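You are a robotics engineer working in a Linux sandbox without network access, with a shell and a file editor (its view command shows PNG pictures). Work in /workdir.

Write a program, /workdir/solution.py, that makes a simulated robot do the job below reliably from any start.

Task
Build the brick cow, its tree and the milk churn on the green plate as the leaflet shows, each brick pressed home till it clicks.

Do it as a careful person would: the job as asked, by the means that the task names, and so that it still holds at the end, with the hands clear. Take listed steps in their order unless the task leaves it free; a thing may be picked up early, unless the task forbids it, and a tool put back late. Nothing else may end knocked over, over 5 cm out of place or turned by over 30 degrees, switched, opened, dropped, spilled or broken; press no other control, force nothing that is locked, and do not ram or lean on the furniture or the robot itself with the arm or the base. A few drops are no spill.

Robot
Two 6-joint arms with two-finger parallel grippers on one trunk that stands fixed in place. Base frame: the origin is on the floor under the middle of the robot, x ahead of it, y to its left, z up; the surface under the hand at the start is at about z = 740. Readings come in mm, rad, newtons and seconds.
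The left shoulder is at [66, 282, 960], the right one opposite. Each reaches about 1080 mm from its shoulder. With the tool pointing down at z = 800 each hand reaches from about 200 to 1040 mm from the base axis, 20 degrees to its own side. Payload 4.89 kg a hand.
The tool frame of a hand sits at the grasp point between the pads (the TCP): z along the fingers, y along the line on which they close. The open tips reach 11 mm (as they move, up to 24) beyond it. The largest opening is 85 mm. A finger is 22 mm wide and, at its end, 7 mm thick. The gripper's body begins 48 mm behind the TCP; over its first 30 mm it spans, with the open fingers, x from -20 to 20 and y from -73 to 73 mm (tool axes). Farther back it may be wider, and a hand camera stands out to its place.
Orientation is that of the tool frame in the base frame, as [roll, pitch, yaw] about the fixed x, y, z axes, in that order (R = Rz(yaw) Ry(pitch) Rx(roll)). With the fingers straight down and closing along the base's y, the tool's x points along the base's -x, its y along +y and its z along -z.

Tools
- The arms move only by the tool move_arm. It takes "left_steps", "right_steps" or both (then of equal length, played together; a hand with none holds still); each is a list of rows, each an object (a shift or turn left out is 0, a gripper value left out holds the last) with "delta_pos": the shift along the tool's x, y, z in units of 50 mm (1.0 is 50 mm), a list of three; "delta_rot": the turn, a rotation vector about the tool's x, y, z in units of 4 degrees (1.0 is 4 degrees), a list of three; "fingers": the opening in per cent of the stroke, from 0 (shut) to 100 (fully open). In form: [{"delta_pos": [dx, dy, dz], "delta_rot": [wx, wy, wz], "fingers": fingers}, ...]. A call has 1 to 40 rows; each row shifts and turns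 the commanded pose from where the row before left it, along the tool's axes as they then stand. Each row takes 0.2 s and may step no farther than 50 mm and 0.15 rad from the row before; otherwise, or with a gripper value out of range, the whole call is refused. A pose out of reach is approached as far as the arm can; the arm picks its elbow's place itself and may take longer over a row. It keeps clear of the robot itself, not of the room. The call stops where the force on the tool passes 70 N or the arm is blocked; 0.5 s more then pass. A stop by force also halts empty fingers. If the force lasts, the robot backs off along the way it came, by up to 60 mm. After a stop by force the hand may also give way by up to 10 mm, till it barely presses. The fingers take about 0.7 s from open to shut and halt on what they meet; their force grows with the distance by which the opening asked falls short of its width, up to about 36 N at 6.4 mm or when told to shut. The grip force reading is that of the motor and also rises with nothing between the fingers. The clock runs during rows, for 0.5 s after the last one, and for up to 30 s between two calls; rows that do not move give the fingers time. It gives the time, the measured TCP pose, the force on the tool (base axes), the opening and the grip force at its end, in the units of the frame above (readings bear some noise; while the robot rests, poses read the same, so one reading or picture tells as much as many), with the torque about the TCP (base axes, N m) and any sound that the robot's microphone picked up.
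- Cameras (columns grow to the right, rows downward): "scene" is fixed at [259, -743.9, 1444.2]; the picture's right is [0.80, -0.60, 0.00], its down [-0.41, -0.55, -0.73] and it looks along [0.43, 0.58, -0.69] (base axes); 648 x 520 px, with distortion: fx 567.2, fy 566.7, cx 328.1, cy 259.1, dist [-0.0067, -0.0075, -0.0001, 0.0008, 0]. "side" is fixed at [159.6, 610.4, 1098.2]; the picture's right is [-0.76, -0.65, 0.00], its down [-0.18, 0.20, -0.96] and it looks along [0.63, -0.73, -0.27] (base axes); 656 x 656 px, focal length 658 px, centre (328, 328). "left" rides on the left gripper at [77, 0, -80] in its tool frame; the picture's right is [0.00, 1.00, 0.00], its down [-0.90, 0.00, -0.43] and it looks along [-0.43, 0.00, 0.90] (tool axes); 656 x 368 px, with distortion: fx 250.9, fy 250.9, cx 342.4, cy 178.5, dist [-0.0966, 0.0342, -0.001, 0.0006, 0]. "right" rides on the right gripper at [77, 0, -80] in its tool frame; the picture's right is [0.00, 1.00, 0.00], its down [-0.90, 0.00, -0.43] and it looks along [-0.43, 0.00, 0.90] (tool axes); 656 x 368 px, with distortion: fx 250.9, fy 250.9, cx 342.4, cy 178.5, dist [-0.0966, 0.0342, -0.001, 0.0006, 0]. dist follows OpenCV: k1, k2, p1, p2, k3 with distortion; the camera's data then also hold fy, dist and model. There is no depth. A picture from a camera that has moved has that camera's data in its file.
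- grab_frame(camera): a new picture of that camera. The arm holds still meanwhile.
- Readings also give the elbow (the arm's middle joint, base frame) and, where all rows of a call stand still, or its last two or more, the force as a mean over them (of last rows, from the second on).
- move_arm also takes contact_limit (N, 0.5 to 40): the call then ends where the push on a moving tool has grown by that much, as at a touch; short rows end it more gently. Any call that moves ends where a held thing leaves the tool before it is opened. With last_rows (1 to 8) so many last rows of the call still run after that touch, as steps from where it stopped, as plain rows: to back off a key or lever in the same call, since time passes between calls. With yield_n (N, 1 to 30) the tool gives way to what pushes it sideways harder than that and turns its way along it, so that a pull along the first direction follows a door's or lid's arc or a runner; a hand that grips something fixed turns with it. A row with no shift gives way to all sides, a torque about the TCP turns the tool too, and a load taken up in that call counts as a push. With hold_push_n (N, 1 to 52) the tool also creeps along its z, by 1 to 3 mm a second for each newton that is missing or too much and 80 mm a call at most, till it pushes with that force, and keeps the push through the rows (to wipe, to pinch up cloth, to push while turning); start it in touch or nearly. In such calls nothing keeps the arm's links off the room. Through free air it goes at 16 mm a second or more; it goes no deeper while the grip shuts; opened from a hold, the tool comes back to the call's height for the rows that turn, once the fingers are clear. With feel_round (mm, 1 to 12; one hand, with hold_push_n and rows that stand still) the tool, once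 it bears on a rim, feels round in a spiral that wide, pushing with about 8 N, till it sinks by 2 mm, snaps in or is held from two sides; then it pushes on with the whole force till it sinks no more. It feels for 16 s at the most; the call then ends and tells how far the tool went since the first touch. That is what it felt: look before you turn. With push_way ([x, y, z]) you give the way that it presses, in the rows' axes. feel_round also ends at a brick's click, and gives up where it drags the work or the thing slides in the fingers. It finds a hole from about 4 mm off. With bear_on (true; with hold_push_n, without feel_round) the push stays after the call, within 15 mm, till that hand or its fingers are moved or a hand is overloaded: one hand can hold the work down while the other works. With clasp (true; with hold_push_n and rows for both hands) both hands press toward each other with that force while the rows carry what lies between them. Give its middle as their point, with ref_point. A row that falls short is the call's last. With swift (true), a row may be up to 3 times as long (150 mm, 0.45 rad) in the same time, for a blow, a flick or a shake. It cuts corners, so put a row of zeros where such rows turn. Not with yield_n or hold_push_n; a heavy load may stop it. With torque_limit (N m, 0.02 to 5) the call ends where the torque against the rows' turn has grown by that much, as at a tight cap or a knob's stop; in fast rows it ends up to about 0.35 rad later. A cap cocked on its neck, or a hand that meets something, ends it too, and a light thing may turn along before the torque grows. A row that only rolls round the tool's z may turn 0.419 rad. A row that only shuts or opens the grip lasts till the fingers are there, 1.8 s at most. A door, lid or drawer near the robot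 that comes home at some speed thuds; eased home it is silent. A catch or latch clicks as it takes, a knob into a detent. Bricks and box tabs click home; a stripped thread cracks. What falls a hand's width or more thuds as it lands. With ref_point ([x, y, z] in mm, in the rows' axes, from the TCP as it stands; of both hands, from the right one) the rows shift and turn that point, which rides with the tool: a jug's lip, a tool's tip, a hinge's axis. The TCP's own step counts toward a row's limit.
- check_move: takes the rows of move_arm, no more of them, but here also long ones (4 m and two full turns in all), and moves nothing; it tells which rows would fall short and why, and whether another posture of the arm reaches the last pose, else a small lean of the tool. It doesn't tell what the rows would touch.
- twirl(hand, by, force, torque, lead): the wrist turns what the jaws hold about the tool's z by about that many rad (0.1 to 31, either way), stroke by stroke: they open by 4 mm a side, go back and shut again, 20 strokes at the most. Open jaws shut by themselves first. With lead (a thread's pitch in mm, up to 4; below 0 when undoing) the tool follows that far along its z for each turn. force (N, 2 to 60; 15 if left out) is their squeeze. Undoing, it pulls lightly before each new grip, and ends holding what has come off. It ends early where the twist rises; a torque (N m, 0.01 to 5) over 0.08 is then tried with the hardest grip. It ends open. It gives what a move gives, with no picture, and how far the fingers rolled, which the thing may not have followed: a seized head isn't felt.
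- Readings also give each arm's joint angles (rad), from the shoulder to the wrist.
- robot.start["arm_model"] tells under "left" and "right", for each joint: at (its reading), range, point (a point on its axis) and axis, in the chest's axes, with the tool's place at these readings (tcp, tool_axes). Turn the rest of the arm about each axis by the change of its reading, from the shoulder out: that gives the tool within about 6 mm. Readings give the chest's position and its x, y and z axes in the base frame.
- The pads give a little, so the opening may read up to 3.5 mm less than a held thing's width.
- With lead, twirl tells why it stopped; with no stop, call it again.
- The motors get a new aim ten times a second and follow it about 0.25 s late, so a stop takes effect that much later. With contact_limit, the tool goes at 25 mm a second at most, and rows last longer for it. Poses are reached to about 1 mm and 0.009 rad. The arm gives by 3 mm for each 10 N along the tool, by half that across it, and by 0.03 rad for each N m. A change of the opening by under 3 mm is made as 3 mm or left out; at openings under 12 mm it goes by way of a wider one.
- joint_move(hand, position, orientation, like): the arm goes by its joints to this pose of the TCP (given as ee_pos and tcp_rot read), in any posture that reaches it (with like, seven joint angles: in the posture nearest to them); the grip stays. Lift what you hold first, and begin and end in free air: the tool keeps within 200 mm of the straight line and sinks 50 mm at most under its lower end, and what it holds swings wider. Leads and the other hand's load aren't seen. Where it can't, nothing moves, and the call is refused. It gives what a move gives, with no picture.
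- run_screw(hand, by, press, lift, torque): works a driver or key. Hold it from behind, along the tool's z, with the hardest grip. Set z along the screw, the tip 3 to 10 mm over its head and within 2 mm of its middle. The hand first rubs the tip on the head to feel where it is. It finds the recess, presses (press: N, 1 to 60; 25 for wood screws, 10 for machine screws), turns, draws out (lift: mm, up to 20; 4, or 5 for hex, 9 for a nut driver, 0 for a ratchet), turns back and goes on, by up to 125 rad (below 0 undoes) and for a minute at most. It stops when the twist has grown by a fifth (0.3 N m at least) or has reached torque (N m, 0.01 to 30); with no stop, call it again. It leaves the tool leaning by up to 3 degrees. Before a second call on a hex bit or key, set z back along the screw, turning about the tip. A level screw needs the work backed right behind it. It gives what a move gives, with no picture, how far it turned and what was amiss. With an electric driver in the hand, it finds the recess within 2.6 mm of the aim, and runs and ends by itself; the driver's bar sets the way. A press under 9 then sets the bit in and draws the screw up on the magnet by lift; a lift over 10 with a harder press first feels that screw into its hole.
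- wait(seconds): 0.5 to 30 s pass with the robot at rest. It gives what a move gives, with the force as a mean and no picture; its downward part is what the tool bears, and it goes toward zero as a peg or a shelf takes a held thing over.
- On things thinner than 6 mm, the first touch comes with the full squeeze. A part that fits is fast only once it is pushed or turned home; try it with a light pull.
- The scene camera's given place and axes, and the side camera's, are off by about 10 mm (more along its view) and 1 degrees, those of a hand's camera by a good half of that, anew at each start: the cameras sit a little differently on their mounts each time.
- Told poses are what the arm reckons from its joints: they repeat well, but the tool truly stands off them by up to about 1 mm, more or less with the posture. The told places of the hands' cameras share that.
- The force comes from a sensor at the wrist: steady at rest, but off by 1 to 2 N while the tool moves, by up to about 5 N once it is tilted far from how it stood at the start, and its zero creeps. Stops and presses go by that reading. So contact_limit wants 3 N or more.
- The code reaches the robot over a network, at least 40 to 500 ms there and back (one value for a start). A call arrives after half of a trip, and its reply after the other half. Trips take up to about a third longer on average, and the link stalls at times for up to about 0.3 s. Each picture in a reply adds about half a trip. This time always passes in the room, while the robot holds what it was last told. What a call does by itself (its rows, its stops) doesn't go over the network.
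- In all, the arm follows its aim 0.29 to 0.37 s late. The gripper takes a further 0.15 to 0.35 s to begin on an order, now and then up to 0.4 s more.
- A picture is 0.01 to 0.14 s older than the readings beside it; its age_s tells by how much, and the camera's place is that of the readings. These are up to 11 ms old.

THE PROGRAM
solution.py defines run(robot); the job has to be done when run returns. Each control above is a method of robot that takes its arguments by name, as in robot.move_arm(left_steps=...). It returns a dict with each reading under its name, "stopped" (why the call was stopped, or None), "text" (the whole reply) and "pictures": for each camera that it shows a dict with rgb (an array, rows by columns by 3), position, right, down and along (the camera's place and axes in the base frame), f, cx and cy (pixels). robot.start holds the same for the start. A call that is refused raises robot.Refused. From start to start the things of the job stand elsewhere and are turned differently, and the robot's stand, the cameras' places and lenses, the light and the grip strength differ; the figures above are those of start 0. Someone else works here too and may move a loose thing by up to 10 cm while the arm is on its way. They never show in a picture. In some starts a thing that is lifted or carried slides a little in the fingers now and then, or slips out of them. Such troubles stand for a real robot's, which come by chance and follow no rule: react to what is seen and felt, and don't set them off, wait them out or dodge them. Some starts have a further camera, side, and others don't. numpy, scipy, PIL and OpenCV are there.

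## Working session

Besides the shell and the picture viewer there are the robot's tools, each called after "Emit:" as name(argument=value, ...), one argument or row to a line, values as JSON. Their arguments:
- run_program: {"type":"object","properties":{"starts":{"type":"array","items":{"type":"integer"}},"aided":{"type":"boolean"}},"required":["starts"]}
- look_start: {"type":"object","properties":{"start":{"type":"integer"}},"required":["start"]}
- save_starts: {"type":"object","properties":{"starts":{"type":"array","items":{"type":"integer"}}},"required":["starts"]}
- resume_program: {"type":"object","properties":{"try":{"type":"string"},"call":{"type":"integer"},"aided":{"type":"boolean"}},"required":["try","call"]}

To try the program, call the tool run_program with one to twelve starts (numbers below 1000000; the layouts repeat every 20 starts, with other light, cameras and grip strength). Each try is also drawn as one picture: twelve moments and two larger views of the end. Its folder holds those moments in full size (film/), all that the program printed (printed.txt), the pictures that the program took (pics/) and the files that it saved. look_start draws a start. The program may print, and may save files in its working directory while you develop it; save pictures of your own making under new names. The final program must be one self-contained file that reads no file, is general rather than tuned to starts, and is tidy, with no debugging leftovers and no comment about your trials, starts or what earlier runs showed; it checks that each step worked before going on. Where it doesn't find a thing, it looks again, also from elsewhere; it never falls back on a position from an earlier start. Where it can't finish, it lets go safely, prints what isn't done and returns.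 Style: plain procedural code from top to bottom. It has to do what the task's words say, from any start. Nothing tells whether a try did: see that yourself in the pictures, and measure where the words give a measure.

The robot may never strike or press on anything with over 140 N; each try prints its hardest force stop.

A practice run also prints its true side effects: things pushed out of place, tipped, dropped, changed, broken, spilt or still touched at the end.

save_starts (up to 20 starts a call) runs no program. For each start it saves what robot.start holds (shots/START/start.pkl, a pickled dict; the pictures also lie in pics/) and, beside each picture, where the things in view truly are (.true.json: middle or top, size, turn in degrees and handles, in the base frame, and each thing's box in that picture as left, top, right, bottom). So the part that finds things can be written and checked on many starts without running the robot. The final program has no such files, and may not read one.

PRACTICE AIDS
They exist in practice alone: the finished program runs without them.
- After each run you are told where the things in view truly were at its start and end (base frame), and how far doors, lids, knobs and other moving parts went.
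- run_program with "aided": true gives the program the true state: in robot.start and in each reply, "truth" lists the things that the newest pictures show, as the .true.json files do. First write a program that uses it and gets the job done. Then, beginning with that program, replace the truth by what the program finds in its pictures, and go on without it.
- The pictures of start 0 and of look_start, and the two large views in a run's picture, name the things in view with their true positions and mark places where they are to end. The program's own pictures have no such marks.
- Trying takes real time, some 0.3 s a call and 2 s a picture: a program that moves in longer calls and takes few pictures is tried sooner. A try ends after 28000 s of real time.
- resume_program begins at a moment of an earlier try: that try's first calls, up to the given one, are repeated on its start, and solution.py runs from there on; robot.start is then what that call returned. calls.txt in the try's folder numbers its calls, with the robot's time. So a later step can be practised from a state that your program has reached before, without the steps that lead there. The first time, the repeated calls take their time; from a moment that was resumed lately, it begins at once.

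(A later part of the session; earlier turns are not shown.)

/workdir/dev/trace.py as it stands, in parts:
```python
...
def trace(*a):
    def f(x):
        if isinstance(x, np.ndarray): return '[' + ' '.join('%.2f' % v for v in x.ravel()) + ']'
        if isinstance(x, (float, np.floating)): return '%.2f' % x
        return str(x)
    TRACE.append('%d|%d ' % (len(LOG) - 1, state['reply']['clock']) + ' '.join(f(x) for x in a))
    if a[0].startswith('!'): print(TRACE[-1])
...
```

Emit:
run_program(
  starts=[1,2,3,4,5,6],
)

```text
start 1: the program ran to its end; ended at 873 s after 642 calls; force stops 0; side effects: none; picture: runs/012_start1/film.png
truly, at the start (base frame, mm): green base plate middle [757.0, -238.0, 745.0], turned -7.0 degrees; black two-by-two brick middle [842.0, 183.0, 752.0], turned 177.0 degrees; black two-by-two brick middle [734.0, -591.0, 752.0], turned -116.0 degrees; white two-by-two brick middle [608.0, -173.0, 752.0], turned 91.0 degrees; white two-by-two brick middle [547.0, 126.0, 752.0], turned -177.0 degrees; white two-by-six brick middle [687.0, 190.0, 752.0], turned -93.0 degrees; brown two-by-two brick middle [566.0, 208.0, 752.0], turned 122.0 degrees; white two-by-two brick middle [819.0, 81.0, 752.0], turned -118.0 degrees; brown two-by-three brick middle [541.0, -53.0, 752.0], turned -41.0 degrees; white two-by-four building plate middle [523.0, -156.0, 745.0], turned -87.0 degrees; red two-by-three brick middle [694.0, 42.0, 752.0], turned -20.0 degrees; white two-by-four brick middle [538.0, -470.0, 752.0], turned -89.0 degrees; brown two-by-four brick middle [615.0, 382.0, 752.0], turned -73.0 degrees; pink two-by-two sloped brick middle [516.0, -378.0, 752.0], turned -147.0 degrees; yellow round brick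 middle [717.0, -347.0, 752.0], turned 152.0 degrees; yellow round brick middle [683.0, -365.0, 752.0], turned 88.0 degrees
truly, at the end (base frame, mm): green base plate middle [758.0, -240.0, 745.0], turned -9.0 degrees; black two-by-two brick middle [779.0, -210.0, 758.0], turned 171.0 degrees; black two-by-two brick middle [842.0, -220.0, 758.0], turned -99.0 degrees; white two-by-two brick middle [842.0, -220.0, 777.0], turned 81.0 degrees; white two-by-two brick middle [779.0, -210.0, 777.0], turned 171.0 degrees; white two-by-six brick middle [810.0, -215.0, 797.0], turned 171.0 degrees; brown two-by-two brick middle [842.0, -220.0, 816.0], turned 81.0 degrees; white two-by-two brick middle [810.0, -215.0, 816.0], turned 172.0 degrees; brown two-by-three brick middle [771.0, -209.0, 816.0], turned -9.0 degrees; white two-by-four building plate middle [826.0, -217.0, 829.0], turned 171.0 degrees; red two-by-three brick middle [771.0, -209.0, 835.0], turned -9.0 degrees; white two-by-four brick middle [763.0, -208.0, 854.0], turned -9.0 degrees; brown two-by-four brick middle [779.0, -210.0, 873.0], turned 81.0 degrees; pink two-by-two sloped brick middle [747.0, -205.0, 873.0], turned 171.0 degrees; yellow round brick middle [767.0, -233.0, 893.0], turned 135.0 degrees; yellow round brick middle [774.0, -185.0, 893.0], turned 96.0 degrees
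240|333 !dropped brown 2x3
242|337 !search brown 2x3 [722.80 -159.00]
355|494 !search brown 2x4 [660.00 -10.00]
375|516 !dropped brown 2x4
377|519 !search brown 2x4 [687.80 -94.00]
417|568 !put back pink slope
455|619 !put back yellow round
486|662 !put back yellow round
500|681 !put back yellow round
529|718 !no click yellow round
The cow, the tree and the churn are built.
calls 643 real s 416

start 2: the program ran to its end; ended at 704 s after 507 calls; force stops 1, the hardest at 70 N; side effects: none; picture: runs/012_start2/film.png
truly, at the start (base frame, mm): green base plate middle [739.0, -240.0, 745.0], turned 5.0 degrees; black two-by-two brick middle [533.0, -205.0, 752.0], turned 116.0 degrees; black two-by-two brick middle [473.0, -107.0, 752.0], turned 135.0 degrees; white two-by-two brick middle [772.0, -89.0, 752.0], turned 75.0 degrees; white two-by-two brick middle [703.0, -8.0, 752.0], turned 46.0 degrees; white two-by-six brick middle [592.0, 134.0, 752.0], turned 64.0 degrees; brown two-by-two brick middle [650.0, 281.0, 752.0], turned -30.0 degrees; white two-by-two brick middle [501.0, 333.0, 752.0], turned -142.0 degrees; brown two-by-three brick middle [488.0, 50.0, 752.0], turned 133.0 degrees; white two-by-four building plate middle [572.0, -90.0, 745.0], turned 139.0 degrees; red two-by-three brick middle [670.0, -125.0, 752.0], turned 93.0 degrees; white two-by-four brick middle [577.0, -576.0, 752.0], turned 67.0 degrees; brown two-by-four brick middle [775.0, 191.0, 752.0], turned 127.0 degrees; pink two-by-two sloped brick middle [521.0, -280.0, 752.0], turned -26.0 degrees; yellow round brick middle [497.0, -366.0, 752.0], turned 156.0 degrees; yellow round brick middle [748.0, -612.0, 752.0], turned -85.0 degrees
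truly, at the end (base frame, mm): green base plate middle [660.0, -97.0, 763.0], turned 34.0 degrees; black two-by-two brick middle [707.0, -23.0, 765.0], turned 125.0 degrees; black two-by-two brick middle [654.0, -59.0, 769.0], turned 125.0 degrees; white two-by-two brick middle [653.0, -56.0, 788.0], turned 125.0 degrees; white two-by-two brick middle [706.0, -20.0, 784.0], turned 34.0 degrees; white two-by-six brick middle [679.0, -35.0, 807.0], turned 34.0 degrees; brown two-by-two brick middle [706.0, -15.0, 824.0], turned 35.0 degrees; white two-by-two brick middle [679.0, -33.0, 826.0], turned 125.0 degrees; brown two-by-three brick middle [488.0, 50.0, 752.0], turned 133.0 degrees; white two-by-four building plate middle [567.0, -89.0, 745.0], turned 139.0 degrees; red two-by-three brick middle [668.0, -144.0, 752.0], turned 93.0 degrees; white two-by-four brick middle [577.0, -576.0, 752.0], turned 67.0 degrees; brown two-by-four brick middle [775.0, 191.0, 752.0], turned 127.0 degrees; pink two-by-two sloped brick middle [521.0, -280.0, 752.0], turned -26.0 degrees; yellow round brick middle [497.0, -366.0, 752.0], turned 156.0 degrees; yellow round brick middle [748.0, -612.0, 752.0], turned -85.0 degrees
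265|397 !no click white 2x2
268|400 !put back white 2x2
270|404 !missed right [-4.04 -2.39 -35.00 0.04 -0.01 0.01] [680.20 -29.23 801.00] ints allow a turn about the tool's z of: [3.316, -2.793]
chest position: [-1.3, -0.0, 960.0]
chest axes: [[1.0, 0.0, 0.0016], [0.0, 1.0, 0.0], [-0.0016, 0.0, 1.0]]
stops so far: 1, the hardest at 70 N
274|409 !search white 2x2 [680.43 -28.85]
389|543 !search white 2x2 [680.43 -28.85]
Not done: white 2x2, brown 2x3, red 2x3, white 2x4 plate, white 2x4, brown 2x4, pink slope, yellow round, yellow round, brown round, grey round, brown round, lime 4x4 plate, lime 2x2
calls 508 real s 370

start 3: the program ran to its end; ended at 837 s after 641 calls; force stops 2, the hardest at 93 N; side effects: none; picture: runs/012_start3/film.png
truly, at the start (base frame, mm): green base plate middle [762.0, -158.0, 745.0], turned -93.0 degrees; black two-by-two brick middle [646.0, -135.0, 752.0], turned -118.0 degrees; black two-by-two brick middle [642.0, -304.0, 752.0], turned 130.0 degrees; white two-by-two brick middle [878.0, -377.0, 752.0], turned 23.0 degrees; white two-by-two brick middle [816.0, 83.0, 752.0], turned -141.0 degrees; white two-by-six brick middle [871.0, 302.0, 752.0], turned -167.0 degrees; brown two-by-two brick middle [892.0, 137.0, 752.0], turned 177.0 degrees; white two-by-two brick middle [922.0, 47.0, 752.0], turned -25.0 degrees; brown two-by-three brick middle [635.0, 47.0, 752.0], turned 73.0 degrees; white two-by-four building plate middle [631.0, 157.0, 745.0], turned -54.0 degrees; red two-by-three brick middle [731.0, 14.0, 752.0], turned -2.0 degrees; white two-by-four brick middle [828.0, -577.0, 752.0], turned 51.0 degrees; brown two-by-four brick middle [734.0, 316.0, 752.0], turned 74.0 degrees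; pink two-by-two sloped brick middle [625.0, -230.0, 752.0], turned 80.0 degrees; yellow round brick middle [891.0, -326.0, 752.0], turned -152.0 degrees; yellow round brick middle [731.0, -575.0, 752.0], turned 155.0 degrees
truly, at the end (base frame, mm): green base plate middle [758.0, 248.0, 745.0], turned -32.0 degrees; black two-by-two brick middle [727.0, 230.0, 758.0], turned -32.0 degrees; black two-by-two brick middle [673.0, 264.0, 758.0], turned 148.0 degrees; white two-by-two brick middle [673.0, 264.0, 778.0], turned 58.0 degrees; white two-by-two brick middle [728.0, 230.0, 778.0], turned -32.0 degrees; white two-by-six brick middle [701.0, 247.0, 797.0], turned 148.0 degrees; brown two-by-two brick middle [674.0, 265.0, 816.0], turned -122.0 degrees; white two-by-two brick middle [701.0, 248.0, 816.0], turned -32.0 degrees; brown two-by-three brick middle [735.0, 226.0, 816.0], turned 148.0 degrees; white two-by-four building plate middle [687.0, 256.0, 829.0], turned -32.0 degrees; red two-by-three brick middle [735.0, 227.0, 835.0], turned -32.0 degrees; white two-by-four brick middle [742.0, 223.0, 854.0], turned 148.0 degrees; brown two-by-four brick middle [729.0, 232.0, 874.0], turned 58.0 degrees; pink two-by-two sloped brick middle [625.0, -230.0, 752.0], turned 80.0 degrees; yellow round brick middle [891.0, -326.0, 752.0], turned -152.0 degrees; yellow round brick middle [731.0, -575.0, 752.0], turned 155.0 degrees
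226|315 !no click white 2x2
240|333 !no click white 2x2
252|348 !no click white 2x2
356|494 !missed right [-1.18 -2.39 -0.25 -0.00 0.00 0.00] [732.64 -108.53 898.55] elbow: [318.9, -346.0, 1289.0]
right joints allow a turn about the tool's z of: [4.189, -1.745]
chest position: [0.1, 0.0, 959.9]
chest axes: [[1.0, 0.0001, 0.0], [-0.0001, 1.0, 0.0], [0.0, 0.0, 1.0]]
373|516 !missed right [2.30 1.00 0.40 0.00 -0.00 0.00] [500.00 -540.00 1000.00] [36.1, -396.8, 1384.0]
right joints allow a turn about the tool's z of: [3.491, -2.443]
chest position: [0.1, -0.1, 959.9]
chest axes: [[1.0, -0.0001, 0.0], [0.0001, 1.0, -0.0001], [0.0, 0.0001, 1.0]]
398|549 !no click brown 2x4
401|552 !put back brown 2x4
405|560 !missed left [2.18 -2.54 2.54 -0.01 -0.00 -0.00] [746.50 207.30 918.20] 1]
left joints allow a turn about the tool's z of: [4.014, -1.92]
chest position: [0.1, 0.0, 959.9]
chest axes: [[1.0, 0.0, 0.0], [0.0, 1.0, 0.0], [0.0, 0.0, 1.0]]
stops so far: 2, the hardest at 93 N
407|563 !search brown 2x4 [733.07 316.75]
523|691 !search brown 2x4 [733.07 316.75]
Not done: brown 2x4, pink slope, yellow round, yellow round, brown round, grey round, brown round, lime 4x4 plate, lime 2x2
calls 642 real s 403

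start 4: the program ran to its end; ended at 619 s after 485 calls; force stops 1, the hardest at 70 N; side effects: none; picture: runs/012_start4/film.png
truly, at the start (base frame, mm): green base plate middle [558.0, -150.0, 745.0], turned -89.0 degrees; black two-by-two brick middle [698.0, -210.0, 752.0], turned 148.0 degrees; black two-by-two brick middle [451.0, -384.0, 752.0], turned -39.0 degrees; white two-by-two brick middle [427.0, -80.0, 752.0], turned 155.0 degrees; white two-by-two brick middle [675.0, -147.0, 752.0], turned -173.0 degrees; white two-by-six brick middle [495.0, 225.0, 752.0], turned 81.0 degrees; brown two-by-two brick middle [684.0, -10.0, 752.0], turned -132.0 degrees; white two-by-two brick middle [630.0, 69.0, 752.0], turned -178.0 degrees; brown two-by-three brick middle [692.0, 217.0, 752.0], turned -9.0 degrees; white two-by-four building plate middle [435.0, 388.0, 745.0], turned -142.0 degrees; red two-by-three brick middle [485.0, 47.0, 752.0], turned 178.0 degrees; white two-by-four brick middle [631.0, -324.0, 752.0], turned -10.0 degrees; brown two-by-four brick middle [518.0, 350.0, 752.0], turned 118.0 degrees; pink two-by-two sloped brick middle [599.0, -465.0, 752.0], turned 134.0 degrees; yellow round brick middle [531.0, -295.0, 752.0], turned 142.0 degrees; yellow round brick middle [589.0, -592.0, 752.0], turned 85.0 degrees
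truly, at the end (base frame, mm): green base plate middle [649.0, 168.0, 759.0], turned -12.0 degrees; black two-by-two brick middle [673.0, 195.0, 769.0], turned -102.0 degrees; black two-by-two brick middle [735.0, 182.0, 760.0], turned 78.0 degrees; white two-by-two brick middle [712.0, 187.0, 822.0], turned -102.0 degrees; white two-by-two brick middle [738.0, 182.0, 779.0], turned -102.0 degrees; white two-by-six brick middle [710.0, 188.0, 803.0], turned 168.0 degrees; brown two-by-two brick middle [743.0, 180.0, 817.0], turned -102.0 degrees; white two-by-two brick middle [676.0, 195.0, 788.0], turned -102.0 degrees; brown two-by-three brick middle [674.0, 195.0, 827.0], turned -12.0 degrees; white two-by-four building plate middle [435.0, 388.0, 745.0], turned -142.0 degrees; red two-by-three brick middle [485.0, 47.0, 752.0], turned 178.0 degrees; white two-by-four brick middle [631.0, -324.0, 752.0], turned -10.0 degrees; brown two-by-four brick middle [518.0, 350.0, 752.0], turned 118.0 degrees; pink two-by-two sloped brick middle [599.0, -465.0, 752.0], turned 134.0 degrees; yellow round brick middle [531.0, -295.0, 752.0], turned 142.0 degrees; yellow round brick middle [589.0, -592.0, 752.0], turned 85.0 degrees
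242|328 !no click brown 2x3
245|330 !put back brown 2x3
247|335 !missed left [-2.57 0.40 -11.70 0.00 -0.01 -0.00] [700.39 215.54 801.10] low a turn about the tool's z of: [2.967, -2.967]
chest position: [-0.2, -0.1, 960.0]
chest axes: [[1.0, 0.0, 0.0004], [0.0, 1.0, 0.0001], [-0.0004, -0.0001, 1.0]]
stops so far: 1, the hardest at 70 N
249|339 !missed left [2.03 -0.63 10.88 0.00 0.01 0.00] [703.00 215.50 844.80] ]
left joints allow a turn about the tool's z of: [2.967, -2.967]
chest position: [0.2, 0.0, 960.0]
chest axes: [[1.0, 0.0, 0.0], [0.0, 1.0, 0.0], [0.0, 0.0, 1.0]]
stops so far: 1, the hardest at 70 N
251|340 !search brown 2x3 [692.83 216.84]
367|469 !search brown 2x3 [692.83 216.84]
Not done: brown 2x3, red 2x3, white 2x4 plate, white 2x4, brown 2x4, pink slope, yellow round, yellow round, brown round, grey round, brown round, lime 4x4 plate, lime 2x2
calls 486 real s 333

start 5: the program ran to its end; ended at 702 s after 505 calls; force stops 1, the hardest at 70 N; side effects: none; picture: runs/012_start5/film.png
truly, at the start (base frame, mm): green base plate middle [845.0, -119.0, 745.0], turned -117.0 degrees; black two-by-two brick middle [707.0, -11.0, 752.0], turned 95.0 degrees; black two-by-two brick middle [820.0, -315.0, 752.0], turned 153.0 degrees; white two-by-two brick middle [757.0, -601.0, 752.0], turned -29.0 degrees; white two-by-two brick middle [672.0, 285.0, 752.0], turned -172.0 degrees; white two-by-six brick middle [960.0, 198.0, 752.0], turned -4.0 degrees; brown two-by-two brick middle [758.0, 78.0, 752.0], turned -80.0 degrees; white two-by-two brick middle [815.0, 126.0, 752.0], turned -14.0 degrees; brown two-by-three brick middle [817.0, 245.0, 752.0], turned 65.0 degrees; white two-by-four building plate middle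 [836.0, 378.0, 745.0], turned 107.0 degrees; red two-by-three brick middle [894.0, 92.0, 752.0], turned 53.0 degrees; white two-by-four brick middle [742.0, -305.0, 752.0], turned 5.0 degrees; brown two-by-four brick middle [646.0, 111.0, 752.0], turned -33.0 degrees; pink two-by-two sloped brick middle [888.0, -270.0, 752.0], turned -111.0 degrees; yellow round brick middle [674.0, -456.0, 752.0], turned -172.0 degrees; yellow round brick middle [723.0, -460.0, 752.0], turned -91.0 degrees
truly, at the end (base frame, mm): green base plate middle [687.0, -34.0, 759.0], turned -176.0 degrees; black two-by-two brick middle [765.0, 4.0, 760.0], turned 4.0 degrees; black two-by-two brick middle [702.0, -1.0, 769.0], turned 94.0 degrees; white two-by-two brick middle [768.0, 4.0, 779.0], turned -86.0 degrees; white two-by-two brick middle [742.0, 2.0, 822.0], turned -176.0 degrees; white two-by-six brick middle [739.0, 2.0, 803.0], turned 4.0 degrees; brown two-by-two brick middle [773.0, 4.0, 817.0], turned -176.0 degrees; white two-by-two brick middle [705.0, 0.0, 788.0], turned -86.0 degrees; brown two-by-three brick middle [817.0, 245.0, 752.0], turned 65.0 degrees; white two-by-four building plate middle [836.0, 378.0, 745.0], turned 107.0 degrees; red two-by-three brick middle [894.0, 92.0, 752.0], turned 53.0 degrees; white two-by-four brick middle [742.0, -305.0, 752.0], turned 5.0 degrees; brown two-by-four brick middle [646.0, 111.0, 752.0], turned -33.0 degrees; pink two-by-two sloped brick middle [888.0, -270.0, 752.0], turned -111.0 degrees; yellow round brick middle [674.0, -456.0, 752.0], turned -172.0 degrees; yellow round brick middle [723.0, -460.0, 752.0], turned -91.0 degrees
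236|362 !missed right [0.05 -0.36 -4.57 0.00 -0.01 0.00] [837.26 -64.52 843.94] [408.0, -316.0, 1181.0]
right joints allow a turn about the tool's z of: [3.84, -2.094]
chest position: [-0.3, 0.0, 960.3]
chest axes: [[1.0, -0.0001, 0.0002], [0.0001, 1.0, 0.0], [-0.0002, 0.0, 1.0]]
236|362 !put back white 2x2
237|365 !missed right [0.18 0.54 4.20 0.00 0.01 -0.00] [740.66 9.88 801.80] right_elbow: [374.1, -280.9, 1209.9]
right joints allow a turn about the tool's z of: [2.793, -3.316]
chest position: [-0.1, 0.0, 960.3]
chest axes: [[1.0, 0.0, 0.0], [0.0, 1.0, 0.0], [0.0, 0.0, 1.0]]
263|401 !no click white 2x2
266|404 !put back white 2x2
268|408 !missed right [-2.76 0.36 -12.50 -0.00 -0.01 -0.00] [741.69 9.39 801.90]  turn about the tool's z of: [2.793, -3.316]
chest position: [-0.5, 0.0, 960.3]
chest axes: [[1.0, 0.0, 0.0005], [0.0, 1.0, 0.0], [-0.0005, 0.0, 1.0]]
heard: click
stops so far: 1, the hardest at 70 N
270|412 !missed right [2.37 0.27 12.58 0.00 0.01 0.01] [744.40 10.10 846.40] right joints allow a turn about the tool's z of: [2.793, -3.316]
chest position: [-0.1, 0.0, 960.3]
chest axes: [[1.0, 0.0, 0.0], [0.0, 1.0, 0.0], [0.0, 0.0, 1.0]]
stops so far: 1, the hardest at 70 N
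272|414 !search white 2x2 [741.72 9.39]
387|545 !search white 2x2 [741.72 9.39]
Not done: white 2x2, brown 2x3, red 2x3, white 2x4 plate, white 2x4, brown 2x4, pink slope, yellow round, yellow round, brown round, grey round, brown round, lime 4x4 plate, lime 2x2
calls 506 real s 339

start 6: the program ran to its end; ended at 772 s after 604 calls; force stops 4, the hardest at 99 N; side effects: none; picture: runs/012_start6/film.png
truly, at the start (base frame, mm): green base plate middle [580.0, -152.0, 745.0], turned -89.0 degrees; black two-by-two brick middle [603.0, 363.0, 752.0], turned 40.0 degrees; black two-by-two brick middle [688.0, -230.0, 752.0], turned 75.0 degrees; white two-by-two brick middle [423.0, -235.0, 752.0], turned -179.0 degrees; white two-by-two brick middle [577.0, 49.0, 752.0], turned -60.0 degrees; white two-by-six brick middle [667.0, 229.0, 752.0], turned 3.0 degrees; brown two-by-two brick middle [603.0, -15.0, 752.0], turned -138.0 degrees; white two-by-two brick middle [503.0, 214.0, 752.0], turned -2.0 degrees; brown two-by-three brick middle [505.0, 116.0, 752.0], turned 12.0 degrees; white two-by-four building plate middle [456.0, 320.0, 745.0], turned -83.0 degrees; red two-by-three brick middle [502.0, -14.0, 752.0], turned -98.0 degrees; white two-by-four brick middle [471.0, -382.0, 752.0], turned 27.0 degrees; brown two-by-four brick middle [417.0, -69.0, 752.0], turned -85.0 degrees; pink two-by-two sloped brick middle [512.0, -535.0, 752.0], turned 122.0 degrees; yellow round brick middle [683.0, -316.0, 752.0], turned 174.0 degrees; yellow round brick middle [429.0, -137.0, 752.0], turned 32.0 degrees
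truly, at the end (base frame, mm): green base plate middle [507.0, -594.0, 745.0], turned -56.0 degrees; black two-by-two brick middle [543.0, -589.0, 758.0], turned 34.0 degrees; black two-by-two brick middle [579.0, -642.0, 758.0], turned 124.0 degrees; white two-by-two brick middle [561.0, -616.0, 816.0], turned -146.0 degrees; white two-by-two brick middle [543.0, -589.0, 777.0], turned 34.0 degrees; white two-by-six brick middle [561.0, -615.0, 796.0], turned -56.0 degrees; brown two-by-two brick middle [579.0, -642.0, 816.0], turned -56.0 degrees; white two-by-two brick middle [579.0, -642.0, 777.0], turned 34.0 degrees; brown two-by-three brick middle [538.0, -582.0, 816.0], turned -56.0 degrees; white two-by-four building plate middle [570.0, -629.0, 829.0], turned -56.0 degrees; red two-by-three brick middle [538.0, -582.0, 835.0], turned -56.0 degrees; white two-by-four brick middle [534.0, -576.0, 854.0], turned 124.0 degrees; brown two-by-four brick middle [543.0, -589.0, 873.0], turned -146.0 degrees; pink two-by-two sloped brick middle [525.0, -563.0, 873.0], turned 125.0 degrees; yellow round brick middle [683.0, -316.0, 752.0], turned 174.0 degrees; yellow round brick middle [429.0, -137.0, 752.0], turned 32.0 degrees
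285|389 !missed left [-0.03 -2.09 -1.97 -0.00 -0.00 0.00] [614.18 -255.22 873.42] t_elbow: [40.0, -398.9, 1384.0]
left joints allow a turn about the tool's z of: [2.094, -3.84]
chest position: [0.0, -0.2, 960.3]
chest axes: [[1.0, -0.0001, 0.0], [0.0001, 1.0, 0.0], [0.0, 0.0, 1.0]]
362|492 !no click pink slope
365|495 !put back pink slope
371|505 !search pink slope [511.94 -535.18]
486|630 !search pink slope [511.94 -535.18]
Not done: pink slope, yellow round, yellow round, brown round, grey round, brown round, lime 4x4 plate, lime 2x2
calls 605 real s 386
```

```bash
cd /workdir && t(){ awk -F'|' -v a=$2 -v b=$3 '$1>=a && $1<=b' runs/$1/trace.txt | grep -v '^[a-z]' | cut -c1-190; }; echo S2; t 012_start2 240 274; echo S4; t 012_start4 216 250; echo S5; t 012_start5 218 272
```

```text
S2
242|362 reply None stopped in row 7 (left hand): the force on the tool changed by as much as was asked; the commanded pose now lies on the row's line, as far along as the tool got
242|362 set down [-0.16 0.24 -0.01 -0.25 0.09 -0.03] [0.90 0.40 2.40]
244|365 PLAN 6 white 2x2 right direct 0.88 at [680.00 -30.00] grasp [0.00 0.00 90.01] tilt 0.00
247|373 sight white 2x2 scan 0.91 fit 0.88 moved [-0.66 1.03 0.17 -0.27]
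251|379 gripped 31.70 41.90 off [-0.45 -0.03 -0.52 -0.07 0.11 -0.23] seen [0.17 0.17 -0.07] 0.94 free [0.12 0.08 -0.07]
254|383 held dx -0.01 [0.03 0.07] 0.87 free [0.94 -0.76 -0.63]
254|383 plate [-0.27 0.64 -0.21 -0.03 0.07 0.07] scan 0.36 0.36 fit 0.95
254|383 seat [-0.04 0.06 0.07] 0.88
256|386 hover [0.01 0.54 6.59 0.03 -0.02 0.08] 0.55
258|389 hover [-0.34 -0.14 6.89 0.03 -0.02 0.25] 0.41
260|391 hover [-0.05 -0.38 7.29 -0.37 0.21 -0.09] 0.39
261|392  press -1 h 4.59 F 7.40 xy [0.17 0.15 -0.10 0.20 0.15] False
262|394  press 1 h 4.59 F 12.40 xy [0.17 0.15 0.02 -0.03 0.15] False
263|395  press 3 h 4.49 F 16.00 xy [-0.03 0.14 0.02 -0.14 0.15] False
264|396  press 5 h 4.39 F 19.90 xy [-0.63 0.09 0.02 -0.20 0.09] False
265|397 reply click None
265|397 !no click white 2x2
268|400 held dx -0.00 [0.02 0.03] 0.88 free [0.31 0.07 -0.96]
268|400 plate [-8.38 -3.91 -0.91 -0.30 0.06 -0.08] scan 0.00 0.00 fit 0.37
268|400 !put back white 2x2
269|403 reply pop, click stopped in row 9 (right hand): the force on the tool passed its limit at 70 N (the readings are from after the stop); the commanded pose is now the measured one
270|404 !missed right [-4.04 -2.39 -35.00 0.04 -0.01 0.01] [680.20 -29.23 801.00] ints allow a turn about the tool's z of: [3.316, -2.793]
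272|407 reply pop stopped in row 4 (right hand): the held thing left the tool; the commanded pose is now the measured one
272|407 PLAN 6 white 2x2 right direct 0.58 at [680.43 -28.85] grasp [0.00 0.00 90.01] tilt 0.00
274|409 sight white 2x2 scan 0.08 fit 0.21 moved [4.22 5.07 0.09 5.32]
274|409 !search white 2x2 [680.43 -28.85]
S4
217|292 PLAN 7 brown 2x3 left direct 0.95 at [693.00 216.00] grasp [-8.00 0.00 180.01] tilt 0.00
220|299 sight brown 2x3 scan 0.81 fit 0.97 moved [0.32 -0.80 -0.08 1.19]
224|305 gripped 31.50 22.80 off [-0.35 0.06 -0.13 0.24 0.05 -0.10] seen [0.05 0.11 -0.48] 0.94 free [-0.30 0.47 0.00]
227|310 held dx 0.08 [-0.16 -0.25] 0.78 free [-0.37 0.56 0.22]
227|310 plate [-0.22 -0.63 0.79 -0.04 -0.12 -0.10] scan 0.30 0.30 fit 0.95
227|310 seat [-0.07 -0.11 -0.05] 1.00
229|313 hover [-0.47 0.31 6.84 0.20 0.03 -0.17] 0.61
231|315 hover [-0.01 0.54 6.66 0.08 -0.09 -0.17] 0.59
233|317 hover [0.37 -0.31 6.81 -0.21 0.31 -0.05] 0.49
235|320 hover [0.48 -0.11 7.06 0.08 -0.09 0.29] 0.55
237|322 hover [-0.07 0.33 7.04 -0.03 0.03 0.23] 0.35
238|323  press -1 h 3.45 F 5.70 xy [0.04 -0.10 0.08 -0.14 -0.12] False
239|324  press 1 h 2.35 F 6.10 xy [-0.56 -0.12 -0.32 0.09 0.28] False
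240|325  press 3 h 2.15 F 9.90 xy [-0.56 -0.02 -0.32 0.09 0.28] False
241|326  press 5 h -0.65 F 9.30 xy [-0.57 0.17 -0.32 0.09 0.28] False
242|328 !no click brown 2x3
245|330 held dx 0.04 [-0.06 -0.09] 0.88 free [-0.20 0.48 -0.11]
245|330 plate [-4.31 -4.24 -0.59 -0.00 0.03 1.68] scan 0.00 0.00 fit 0.24
245|330 !put back brown 2x3
246|334 reply click, pop, click stopped in row 15 (left hand): the force on the tool passed its limit at 70 N (the readings are from after the stop); the commanded pose is now the measured o
247|335 !missed left [-2.57 0.40 -11.70 0.00 -0.01 -0.00] [700.39 215.54 801.10] low a turn about the tool's z of: [2.967, -2.967]
249|339 !missed left [2.03 -0.63 10.88 0.00 0.01 0.00] [703.00 215.50 844.80] ]
249|339 PLAN 7 brown 2x3 left direct 0.65 at [692.83 216.84] grasp [-8.00 0.00 180.01] tilt 0.00
S5
219|330 gripped 31.60 23.00 off [0.31 -0.04 -0.13 -0.06 -0.27 -0.00] seen [0.25 -0.05 0.00] 0.98 free [1.09 -0.71 -0.80]
223|338 reply None stopped in row 7 (left hand): the force on the tool changed by as much as was asked; the commanded pose now lies on the row's line, as far along as the tool got
223|338 set down [-0.39 -0.14 -0.20 0.03 -0.25 -0.03] [-0.50 -0.10 1.20]
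225|341 PLAN 6 white 2x2 right direct 0.95 at [740.00 10.00] grasp [0.00 0.00 0.00] tilt 0.00
228|349 sight white 2x2 scan 0.90 fit 1.00 moved [0.27 -0.16 0.21 0.27]
232|355 gripped 31.60 22.40 off [0.29 -0.40 0.26 0.03 0.21 0.13] seen [0.64 -0.05 -0.07] 0.98 free [0.50 0.13 0.04]
235|360 held dx -0.04 [0.12 -0.03] 0.91 free [1.34 -0.56 -0.86]
235|360 plate [-0.21 -0.20 -0.08 0.02 -0.10 0.20] scan 0.24 0.24 fit 0.98
235|360 seat [0.01 0.01 -0.00] 0.91
236|362 !missed right [0.05 -0.36 -4.57 0.00 -0.01 0.00] [837.26 -64.52 843.94] [408.0, -316.0, 1181.0]
236|362 !put back white 2x2
237|365 !missed right [0.18 0.54 4.20 0.00 0.01 -0.00] [740.66 9.88 801.80] right_elbow: [374.1, -280.9, 1209.9]
240|370 reply None stopped in row 7 (right hand): the force on the tool changed by as much as was asked; the commanded pose now lies on the row's line, as far along as the tool got
240|370 set down [-0.01 -0.29 -1.00 0.06 -0.10 -0.18] [0.50 -0.20 0.90]
242|373 PLAN 6 white 2x2 right direct 0.65 at [740.29 9.87] grasp [0.00 0.00 0.00] tilt 0.00
245|375 sight white 2x2 scan 0.85 fit 0.99 moved [1.37 -0.64 0.13 0.26]
249|382 gripped 31.60 22.30 off [-0.06 -0.11 0.23 -0.06 0.08 0.00] seen [0.01 -0.07 -0.04] 0.96 free [0.39 -0.38 -0.13]
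252|387 held dx -0.03 [0.18 -0.00] 0.84 free [0.63 -0.55 -0.62]
252|387 plate [1.93 -0.10 -0.01 0.01 0.04 -0.01] scan 0.25 0.25 fit 0.98
252|387 seat [-0.01 0.00 0.04] 0.91
254|390 hover [0.28 -0.13 6.78 0.08 -0.17 -0.11] 0.33
255|391  press -1 h 2.88 F 3.70 xy [-0.33 -0.00 -0.08 -0.06 0.11] False
256|392  press 1 h 1.68 F 5.00 xy [-0.20 -0.18 -0.08 -0.17 0.22] False
257|393  press 3 h 1.58 F 9.50 xy [-0.24 -0.27 -0.08 -0.17 0.22] False
258|395  press 5 h 1.58 F 12.70 xy [-0.33 -0.23 -0.08 -0.12 0.22] False
259|396  press 7 h 1.38 F 16.30 xy [-0.38 -0.32 -0.08 -0.12 0.22] False
260|397  press 9 h 1.18 F 17.90 xy [-0.29 -0.36 -0.08 -0.12 0.22] False
261|398  press 11 h 0.08 F 19.80 xy [-0.83 -0.54 0.04 -0.12 0.22] False
262|399  press 13 h -0.82 F 21.00 xy [-0.83 -0.54 0.22 -0.29 0.22] False
263|401 !no click white 2x2
266|404 held dx 1.45 [-0.07 0.01] 0.55 free [1.48 1.35 -3.45]
266|404 !put back white 2x2
267|407 reply None stopped in row 12 (right hand): the force on the tool passed its limit at 70 N (the readings are from after the stop); the commanded pose is now the measured one
268|408 reply click None
268|408 !missed right [-2.76 0.36 -12.50 -0.00 -0.01 -0.00] [741.69 9.39 801.90]  turn about the tool's z of: [2.793, -3.316]
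270|412 !missed right [2.37 0.27 12.58 0.00 0.01 0.01] [744.40 10.10 846.40] right joints allow a turn about the tool's z of: [2.793, -3.316]
270|412 PLAN 6 white 2x2 right direct 0.65 at [741.72 9.39] grasp [0.00 0.00 0.00] tilt 0.00
272|414 sight white 2x2 scan 0.00 fit 0.21 moved [6.61 2.35 0.11 -20.80]
272|414 !search white 2x2 [741.72 9.39]
```

```bash
cd /workdir && cat > /tmp/tr.sh <<'E'
#!/bin/bash
awk -F'|' -v a=$2 -v b=$3 '$1+0>=a && $1+0<=b && NF>1' /workdir/runs/$1/trace.txt | sed 's/the force on the tool changed.*/touch/; s/(the readings.*//; s/; the commanded.*//' | cut -c1-150
E
chmod +x /tmp/tr.sh; echo S3; /tmp/tr.sh 012_start3 208 268;  /tmp/tr.sh 012_start3 350 358; /tmp/tr.sh 012_start3 385 403; echo S6;/tmp/tr.sh 012_start6 275 290; /tmp/tr.sh 012_start6 343 368
```

```text
S3
208|291 sight white 2x2 scan 0.87 fit 1.00 moved [0.89 0.32 -0.07 1.76]
212|297 gripped 31.70 25.30 off [0.23 0.79 -0.17 0.13 -0.14 -0.02] seen [0.55 0.19 0.07] 0.91 free [1.12 -0.31 -0.33]
215|302 held dx 0.06 [-0.09 -0.03] 0.90 free [1.88 -0.89 0.28]
215|302 plate [0.44 -0.44 -0.13 -0.06 0.14 0.09] scan 0.39 0.39 fit 0.90
215|302 seat [-0.03 0.06 0.01] 0.91
217|305 hover [0.28 -0.34 7.77 0.02 -0.03 -0.05] 0.45
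219|307 hover [0.07 0.05 6.67 0.02 -0.03 0.12] 0.11
220|309  press -1 h 4.37 F 4.90 xy [-1.30 0.28 -0.10 0.02 -0.05] False
221|310  press 1 h 4.27 F 9.20 xy [-1.27 0.28 -0.10 0.02 -0.05] False
222|311  press 3 h 4.27 F 12.60 xy [-1.26 0.37 -0.24 0.14 -0.16] False
223|312  press 5 h 4.27 F 16.00 xy [-1.26 0.37 -0.21 0.02 -0.05] False
224|313  press 7 h 4.17 F 19.50 xy [-1.23 0.47 -0.21 -0.15 -0.05] False
225|314  press 9 h 4.07 F 22.50 xy [-1.21 0.47 -0.35 -0.38 0.06] False
226|315 !no click white 2x2
229|319 held dx 0.55 [-0.00 -0.01] 0.76 free [1.48 -0.59 1.37]
229|319 plate [0.20 -0.09 0.24 0.05 0.04 0.07] scan 0.40 0.40 fit 0.90
229|319 seat [-0.00 0.08 -0.01] 0.94
231|323 hover [-0.32 -0.43 7.02 -0.01 0.03 0.06] 0.55
233|325 hover [-0.01 -0.31 7.12 -0.01 0.02 0.12] 0.33
234|326  press -1 h 4.02 F 5.30 xy [-1.54 0.11 0.02 -0.13 -0.01] False
235|327  press 1 h 3.92 F 9.00 xy [-1.42 0.11 0.10 -0.18 0.04] False
236|329  press 3 h 3.92 F 12.40 xy [-1.41 0.21 0.03 -0.30 -0.01] False
237|330  press 5 h 3.92 F 16.20 xy [-1.50 0.31 -0.04 -0.41 -0.02] False
238|331  press 7 h 3.92 F 19.60 xy [-1.50 0.31 -0.04 -0.41 -0.02] False
239|332  press 9 h 3.92 F 23.30 xy [-1.50 0.41 -0.12 -0.41 0.09] False
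240|333 !no click white 2x2
243|337 held dx 0.55 [-0.01 -0.03] 0.77 free [1.65 -0.66 1.23]
243|337 plate [0.23 0.39 -0.02 0.00 -0.02 -0.01] scan 0.37 0.37 fit 0.89
243|337 seat [-0.02 0.07 0.00] 0.91
245|340 hover [-0.25 -0.20 7.36 0.01 -0.14 0.10] 0.34
246|341  press -1 h 4.06 F 5.50 xy [-1.43 0.09 -0.15 -0.11 -0.00] False
247|342  press 1 h 3.96 F 9.30 xy [-1.40 0.09 -0.15 -0.22 -0.00] False
248|343  press 3 h 3.96 F 12.60 xy [-1.40 0.19 -0.15 -0.28 -0.00] False
249|345  press 5 h 3.96 F 16.30 xy [-1.39 0.29 -0.15 -0.40 -0.01] False
250|346  press 7 h 3.96 F 19.70 xy [-1.38 0.49 -0.27 -0.39 -0.01] False
251|347  press 9 h 3.86 F 23.00 xy [-1.35 0.49 -0.38 -0.51 -0.01] False
252|348 !no click white 2x2
255|351 held dx 0.63 [0.03 -0.01] 0.78 free [1.89 -0.70 1.03]
255|351 plate [0.01 0.05 -0.16 -0.01 -0.00 0.00] scan 0.38 0.38 fit 0.89
255|351 seat [-0.03 0.06 -0.02] 0.91
257|353 hover [0.58 0.18 7.52 0.01 -0.16 0.12] 0.63
259|356 hover [0.04 -0.85 6.72 0.01 -0.16 0.18] 0.88
261|358 hover [0.27 0.26 6.72 0.01 -0.16 0.12] 0.40
263|360 hover [-0.39 0.06 7.00 0.24 0.13 -0.13] 0.41
265|363 hover [0.57 -0.42 7.43 -0.16 -0.27 0.09] 0.72
266|364  press -1 h 3.12 F 4.40 xy [-1.14 0.33 -0.34 -0.16 -0.02] False
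267|365  press 1 h 2.82 F 7.50 xy [-0.97 0.32 -0.33 -0.28 0.04] False
268|366  press 3 h 0.82 F 8.30 xy [-0.63 0.53 -0.33 -0.28 0.04] False
350|482 sight white 2x4 scan 0.86 fit 1.00 moved [0.25 -0.47 -0.01 -1.16]
354|489 gripped 31.70 25.90 off [0.15 0.05 -0.09 -0.02 0.02 0.08] seen [0.12 0.01 -0.09] 0.99 free [0.29 -0.14 -0.17]
356|494 !missed right [-1.18 -2.39 -0.25 -0.00 0.00 0.00] [732.64 -108.53 898.55] elbow: [318.9, -346.0, 1289.0]
358|495 held dx 0.04 [0.04 0.00] 0.97 free [0.33 -0.11 -0.23]
358|495 plate [0.02 0.54 0.16 -0.10 0.03 -0.00] scan 0.43 0.43 fit 0.99
358|495 seat [-0.03 0.00 0.00] 0.97
385|534 hover [-0.82 0.10 6.54 -0.30 -0.11 0.08] 0.84
387|536 hover [0.93 0.30 6.36 0.11 -0.39 0.08] 0.99
389|539 hover [-0.30 0.29 7.05 -0.00 0.24 0.13] 0.45
391|541 hover [0.15 0.42 6.65 0.40 -0.05 0.14] 0.47
393|543 hover [0.91 -0.45 7.36 -0.00 -0.28 -0.15] 1.04
394|545  press -1 h 2.15 F 2.60 xy [-0.60 -0.36 0.00 -0.28 0.15] False
395|546  press 1 h 1.95 F 6.50 xy [-0.59 -0.26 0.00 -0.28 0.15] False
396|547  press 3 h 1.75 F 9.60 xy [-0.60 -0.36 0.00 -0.39 0.15] False
397|548  press 5 h -0.65 F 9.10 xy [-0.71 -0.27 0.00 -0.39 0.15] False
398|549 !no click brown 2x4
401|552 held dx -0.23 [0.01 -0.05] 0.84 free [0.52 -0.21 -0.80]
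401|552 plate [4.21 3.77 0.03 -0.08 0.02 0.31] scan 0.00 0.00 fit 0.22
401|552 !put back brown 2x4
402|554 reply click stopped in row 9 (left hand): the force on the tool passed its limit at 90 N 
403|556 reply pop, click, pop, pop stopped in row 4 (left hand): the force on the tool passed its limit at 93 N 
S6
277|374 PLAN 9 white 2x4 plate left direct 1.44 at [456.00 320.00] grasp [0.00 0.00 180.01] tilt 0.00
279|377 sight white 2x4 plate scan 0.91 fit 1.00 moved [-0.31 -0.35 0.18 0.04]
283|383 gripped 31.60 43.70 off [-0.21 0.03 0.18 0.00 0.10 0.14] seen [-0.21 0.02 -0.15] 0.97 free [0.11 -0.35 -0.18]
285|389 !missed left [-0.03 -2.09 -1.97 -0.00 -0.00 0.00] [614.18 -255.22 873.42] t_elbow: [40.0, -398.9, 1384.0]
287|390 held dx 0.07 [-0.03 0.05] 1.00 free [0.36 -0.56 -0.19]
287|390 plate [-0.60 0.54 0.39 0.02 0.01 -0.01] scan 0.11 0.11 fit 0.91
287|390 seat [-0.01 -0.01 -0.07] 0.93
289|393 hover [-0.28 0.11 6.71 0.33 -0.13 -0.16] 0.35
290|394  press -1 h 3.81 F 4.40 xy [-0.14 -0.26 0.33 0.13 0.16] False
344|468 PLAN 12 pink slope right direct 0.92 at [512.00 -535.00] grasp [0.00 0.00 180.01] tilt 0.00
346|471 sight pink slope scan 0.83 fit 0.96 moved [-0.12 0.15 -0.03 0.85]
350|476 gripped 31.60 43.70 off [0.39 0.31 -0.11 0.09 0.10 0.39] seen [0.13 0.03 -0.02] 0.90 free [1.44 -1.42 -0.87]
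353|482 held dx 0.01 [-0.09 -0.05] 0.92 free [0.61 -0.53 -0.10]
353|482 plate [0.27 0.23 0.34 0.10 -0.05 0.01] scan 0.35 0.35 fit 0.93
353|482 seat [-0.11 -0.06 -0.04] 0.97
355|484 hover [-0.28 0.30 6.95 -0.15 0.00 0.02] 0.41
357|487 hover [-0.20 0.04 6.95 0.32 0.23 0.02] 0.21
358|488  press -1 h 2.65 F 4.70 xy [0.11 0.15 0.21 -0.12 -0.02] False
359|489  press 1 h 2.25 F 8.90 xy [0.31 0.26 0.21 -0.23 -0.02] False
360|490  press 3 h 0.95 F 10.00 xy [0.51 -0.03 0.04 0.05 -0.13] False
361|491  press 5 h -0.65 F 11.40 xy [0.59 0.47 0.15 -0.06 -0.02] False
362|492 !no click pink slope
365|495 held dx -0.53 [-0.06 -0.02] 0.78 free [1.22 -1.80 -0.01]
365|495 plate [-2.21 2.93 1.09 -0.04 -0.06 -0.24] scan 0.00 0.00 fit 0.31
365|495 !put back pink slope
366|499 reply click, pop stopped in row 14 (right hand): the force on the tool passed its limit at 75 N 
367|500 reply None stopped in row 3 (right hand): the force on the tool passed its limit at 70 N 
```

```bash
cd /workdir && /tmp/tr.sh 012_start1 222 256; /tmp/tr.sh 012_start1 345 420 | grep -v press; /tmp/tr.sh 012_start1 445 545 | grep -v 'hover\|plate\|seat'
```

```text
223|311 held dx -0.00 [-0.04 -0.02] 0.77 free [0.78 -0.51 -0.56]
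223|311 plate [-0.40 -0.14 -0.13 0.02 -0.04 -0.25] scan 0.37 0.37 fit 0.88
223|311 seat [0.08 0.01 0.03] 0.87
225|313 hover [0.14 -0.13 7.42 0.13 -0.18 0.17] 0.23
226|315  press -1 h 3.42 F 6.00 xy [-0.14 -0.08 -0.13 -0.18 -0.17] False
227|316  press 1 h 3.22 F 7.80 xy [-0.23 0.03 -0.13 -0.18 -0.17] False
228|317  press 3 h 1.22 F 8.20 xy [-0.34 -0.04 -0.13 -0.18 -0.17] False
229|318 reply click None
229|318  press 5 h 0.42 F 9.90 xy [-0.54 -0.01 -0.13 -0.18 -0.17] True
232|322 PLAN 7 brown 2x3 right direct 0.70 at [542.00 -52.00] grasp [-8.00 0.00 180.01] tilt 0.00
234|324 sight brown 2x3 scan 0.71 fit 0.96 moved [-0.51 -0.04 -0.29 -1.23]
238|330 gripped 31.70 37.20 off [0.28 -0.04 0.27 -0.07 -0.00 0.09] seen [0.16 0.20 -0.23] 0.92 free [-0.04 0.48 -0.39]
240|333 reply thud stopped in row 7 (right hand): the held thing left the tool
240|333 !dropped brown 2x3
242|337 !search brown 2x3 [722.80 -159.00]
254|348 stock 9 13 of 13 strays []
254|348 PLAN 7 brown 2x3 right direct 0.64 at [637.00 -109.00] grasp [-8.00 0.00 180.01] tilt 0.00
256|351 sight brown 2x3 scan 0.85 fit 0.99 moved [0.16 -0.32 -0.28 -0.04]
346|476 gripped 31.70 37.90 off [-0.34 -0.28 -0.27 -0.03 0.03 0.15] seen [0.57 0.15 -0.02] 0.91 free [0.49 0.21 -0.46]
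350|484 reply None stopped in row 7 (left hand): touch
350|484 set down [0.20 0.44 0.55 0.06 -0.03 0.22] [0.70 0.00 2.30]
352|487 PLAN 11 brown 2x4 right direct 0.84 at [660.00 -10.00] grasp [0.00 0.00 180.01] tilt 0.00
355|494 sight brown 2x4 scan 0.00 fit 0.28 moved [3.63 -10.97 -0.12 -2.19]
355|494 !search brown 2x4 [660.00 -10.00]
367|505 stock 9 9 of 9 strays []
367|505 PLAN 11 brown 2x4 right direct 0.54 at [591.00 -19.00] grasp [0.00 0.00 0.00] tilt 0.00
369|508 sight brown 2x4 scan 0.85 fit 0.99 moved [0.32 0.08 -0.24 0.24]
373|513 gripped 31.70 37.60 off [0.07 0.32 -0.38 0.01 -0.08 0.23] seen [0.04 0.22 -0.05] 0.87 free [0.03 0.25 -0.77]
375|516 reply thud stopped in row 6 (right hand): the held thing left the tool
375|516 !dropped brown 2x4
377|519 !search brown 2x4 [687.80 -94.00]
389|531 stock 9 9 of 9 strays []
389|531 PLAN 11 brown 2x4 right direct 0.54 at [639.00 -56.00] grasp [0.00 0.00 0.00] tilt 0.00
391|534 sight brown 2x4 scan 0.83 fit 0.97 moved [0.10 0.42 -0.36 -0.26]
395|539 gripped 31.70 37.50 off [0.15 -0.32 0.04 0.00 -0.12 0.07] seen [0.73 0.12 -0.04] 0.80 free [0.20 0.65 -0.67]
398|543 held dx 0.00 [0.06 0.01] 0.83 free [0.74 0.18 -0.78]
398|543 plate [-0.35 -0.09 0.44 -0.05 0.10 0.06] scan 0.24 0.24 fit 0.89
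398|543 seat [-0.00 0.00 -0.10] 0.95
400|546 hover [-0.06 -0.17 7.07 -0.14 0.06 0.42] 0.26
405|552 reply click None
408|556 PLAN 12 pink slope right direct 0.63 at [516.00 -378.00] grasp [0.00 0.00 180.01] tilt 0.00
410|558 sight pink slope scan 0.83 fit 0.84 moved [-0.36 0.52 0.13 2.50]
414|564 gripped 31.70 37.50 off [0.03 0.21 0.25 -0.16 0.15 -0.19] seen [0.09 0.21 -0.01] 0.98 free [1.02 -1.00 0.39]
417|568 held dx -1.63 [0.12 0.01] 0.96 free [0.37 -2.18 0.97]
417|568 !put back pink slope
420|575 reply None stopped in row 5 (right hand): touch
420|575 set down [-0.38 -0.09 -6.60 -0.13 -0.03 -0.19] [0.40 -0.10 0.40]
446|607 PLAN 13 yellow round right direct 0.46 at [684.00 -365.00] grasp [0.00 0.00 -30.00] tilt 0.00
448|610 sight yellow round scan 0.92 fit 0.72 moved [0.21 0.02 -0.24 0.00]
452|615 gripped 15.60 38.30 off [-0.27 0.08 -0.11 -0.14 -0.24 0.05] seen [0.95 0.00 0.00] 0.68 free [0.99 0.98 -3.32]
455|619 held dx 0.90 [0.12 -0.00] 0.48 free [0.76 1.30 -0.50]
455|619 !put back yellow round
458|625 reply None stopped in row 7 (right hand): touch
458|625 set down [-0.18 -0.17 0.10 0.07 -0.16 0.15] [0.00 -0.50 1.10]
460|628 PLAN 13 yellow round right direct 0.46 at [684.20 -364.93] grasp [0.00 0.00 -30.00] tilt 0.00
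462|630 sight yellow round scan 0.85 fit 0.60 moved [0.04 -0.31 -0.15 0.00]
466|635 gripped 15.60 37.50 off [0.08 0.11 -0.27 -0.10 -0.09 -0.03] seen [1.49 0.17 -0.00] 0.62 free [0.78 0.93 -1.16]
469|640 held dx -0.78 [-0.10 -0.00] 0.52 free [0.08 1.07 -1.01]
472|644  press -1 h 2.48 F 3.30 xy [0.13 0.32 0.01 0.07 -0.22] False
473|645  press 1 h 0.38 F 3.60 xy [0.15 0.43 0.01 0.07 -0.22] False
474|646 reply click None
474|646  press 3 h -0.52 F 5.30 xy [0.03 0.25 0.01 0.07 -0.22] True
477|650 PLAN 14 yellow round right direct 0.28 at [718.00 -347.00] grasp [0.00 0.00 -30.00] tilt 0.00
479|653 sight yellow round scan 0.86 fit 0.65 moved [-0.09 0.54 -0.16 -0.00]
483|658 gripped 15.60 37.20 off [-0.16 0.48 -0.09 0.07 0.10 -0.03] seen [0.80 0.07 -0.00] 0.43 free [0.16 1.12 -1.36]
486|662 held dx 1.21 [0.28 -0.00] 0.55 free [1.41 0.72 0.03]
486|662 !put back yellow round
489|668 reply None stopped in row 7 (right hand): touch
489|668 set down [-0.07 0.33 0.50 -0.02 -0.10 0.03] [0.10 -0.30 0.50]
491|670 PLAN 14 yellow round right direct 0.28 at [717.59 -346.63] grasp [0.00 0.00 -30.00] tilt 0.00
493|672 sight yellow round scan 0.88 fit 0.70 moved [0.29 0.49 -0.15 -0.00]
497|677 gripped 15.60 38.10 off [0.05 0.18 0.15 0.02 -0.07 -0.04] seen [0.64 0.03 -0.00] 0.68 free [0.52 1.30 -3.36]
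500|681 held dx 1.30 [0.04 -0.00] 0.62 free [0.81 1.25 0.14]
500|681 !put back yellow round
503|686 set down [-0.18 0.07 0.00 0.11 -0.04 0.02] [0.00 0.30 3.20]
505|689 PLAN 14 yellow round right direct 0.28 at [717.50 -346.07] grasp [0.00 0.00 -30.00] tilt 0.00
508|692 sight yellow round scan 0.87 fit 0.62 moved [0.55 -0.09 -0.11 0.00]
512|698 gripped 15.60 38.10 off [0.05 -0.11 -0.44 -0.01 -0.14 0.33] seen [1.05 0.06 -0.00] 0.50 free [1.17 0.05 -1.67]
515|702 held dx 0.39 [0.07 -0.00] 0.67 free [0.77 0.69 0.01]
526|714  press -1 h 3.66 F 6.40 xy [0.29 0.58 0.05 -0.24 -0.08] False
527|715  press 1 h 3.66 F 10.60 xy [0.19 0.60 0.17 -0.24 -0.08] False
528|717  press 3 h 3.46 F 14.00 xy [0.18 0.50 0.17 -0.30 -0.08] False
529|718 !no click yellow round
532|720 held dx 0.35 [0.19 0.00] 0.68 free [0.82 0.87 -0.92]
535|724  press -1 h 2.57 F 3.60 xy [-0.30 -0.31 -0.17 0.22 -0.23] False
536|725  press 1 h 0.77 F 4.10 xy [-0.51 -0.37 -0.05 0.33 -0.17] False
537|726 reply click None
537|726  press 3 h -0.13 F 6.40 xy [-0.41 -0.38 -0.17 0.33 -0.23] True
540|730 PLAN 15 brown round right direct 1.18 at [593.00 -380.00] grasp [0.00 0.00 -90.01] tilt 0.00
542|734 sight brown round scan 0.84 fit 0.99 moved [-0.40 -0.60 -0.47 2.54]
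```

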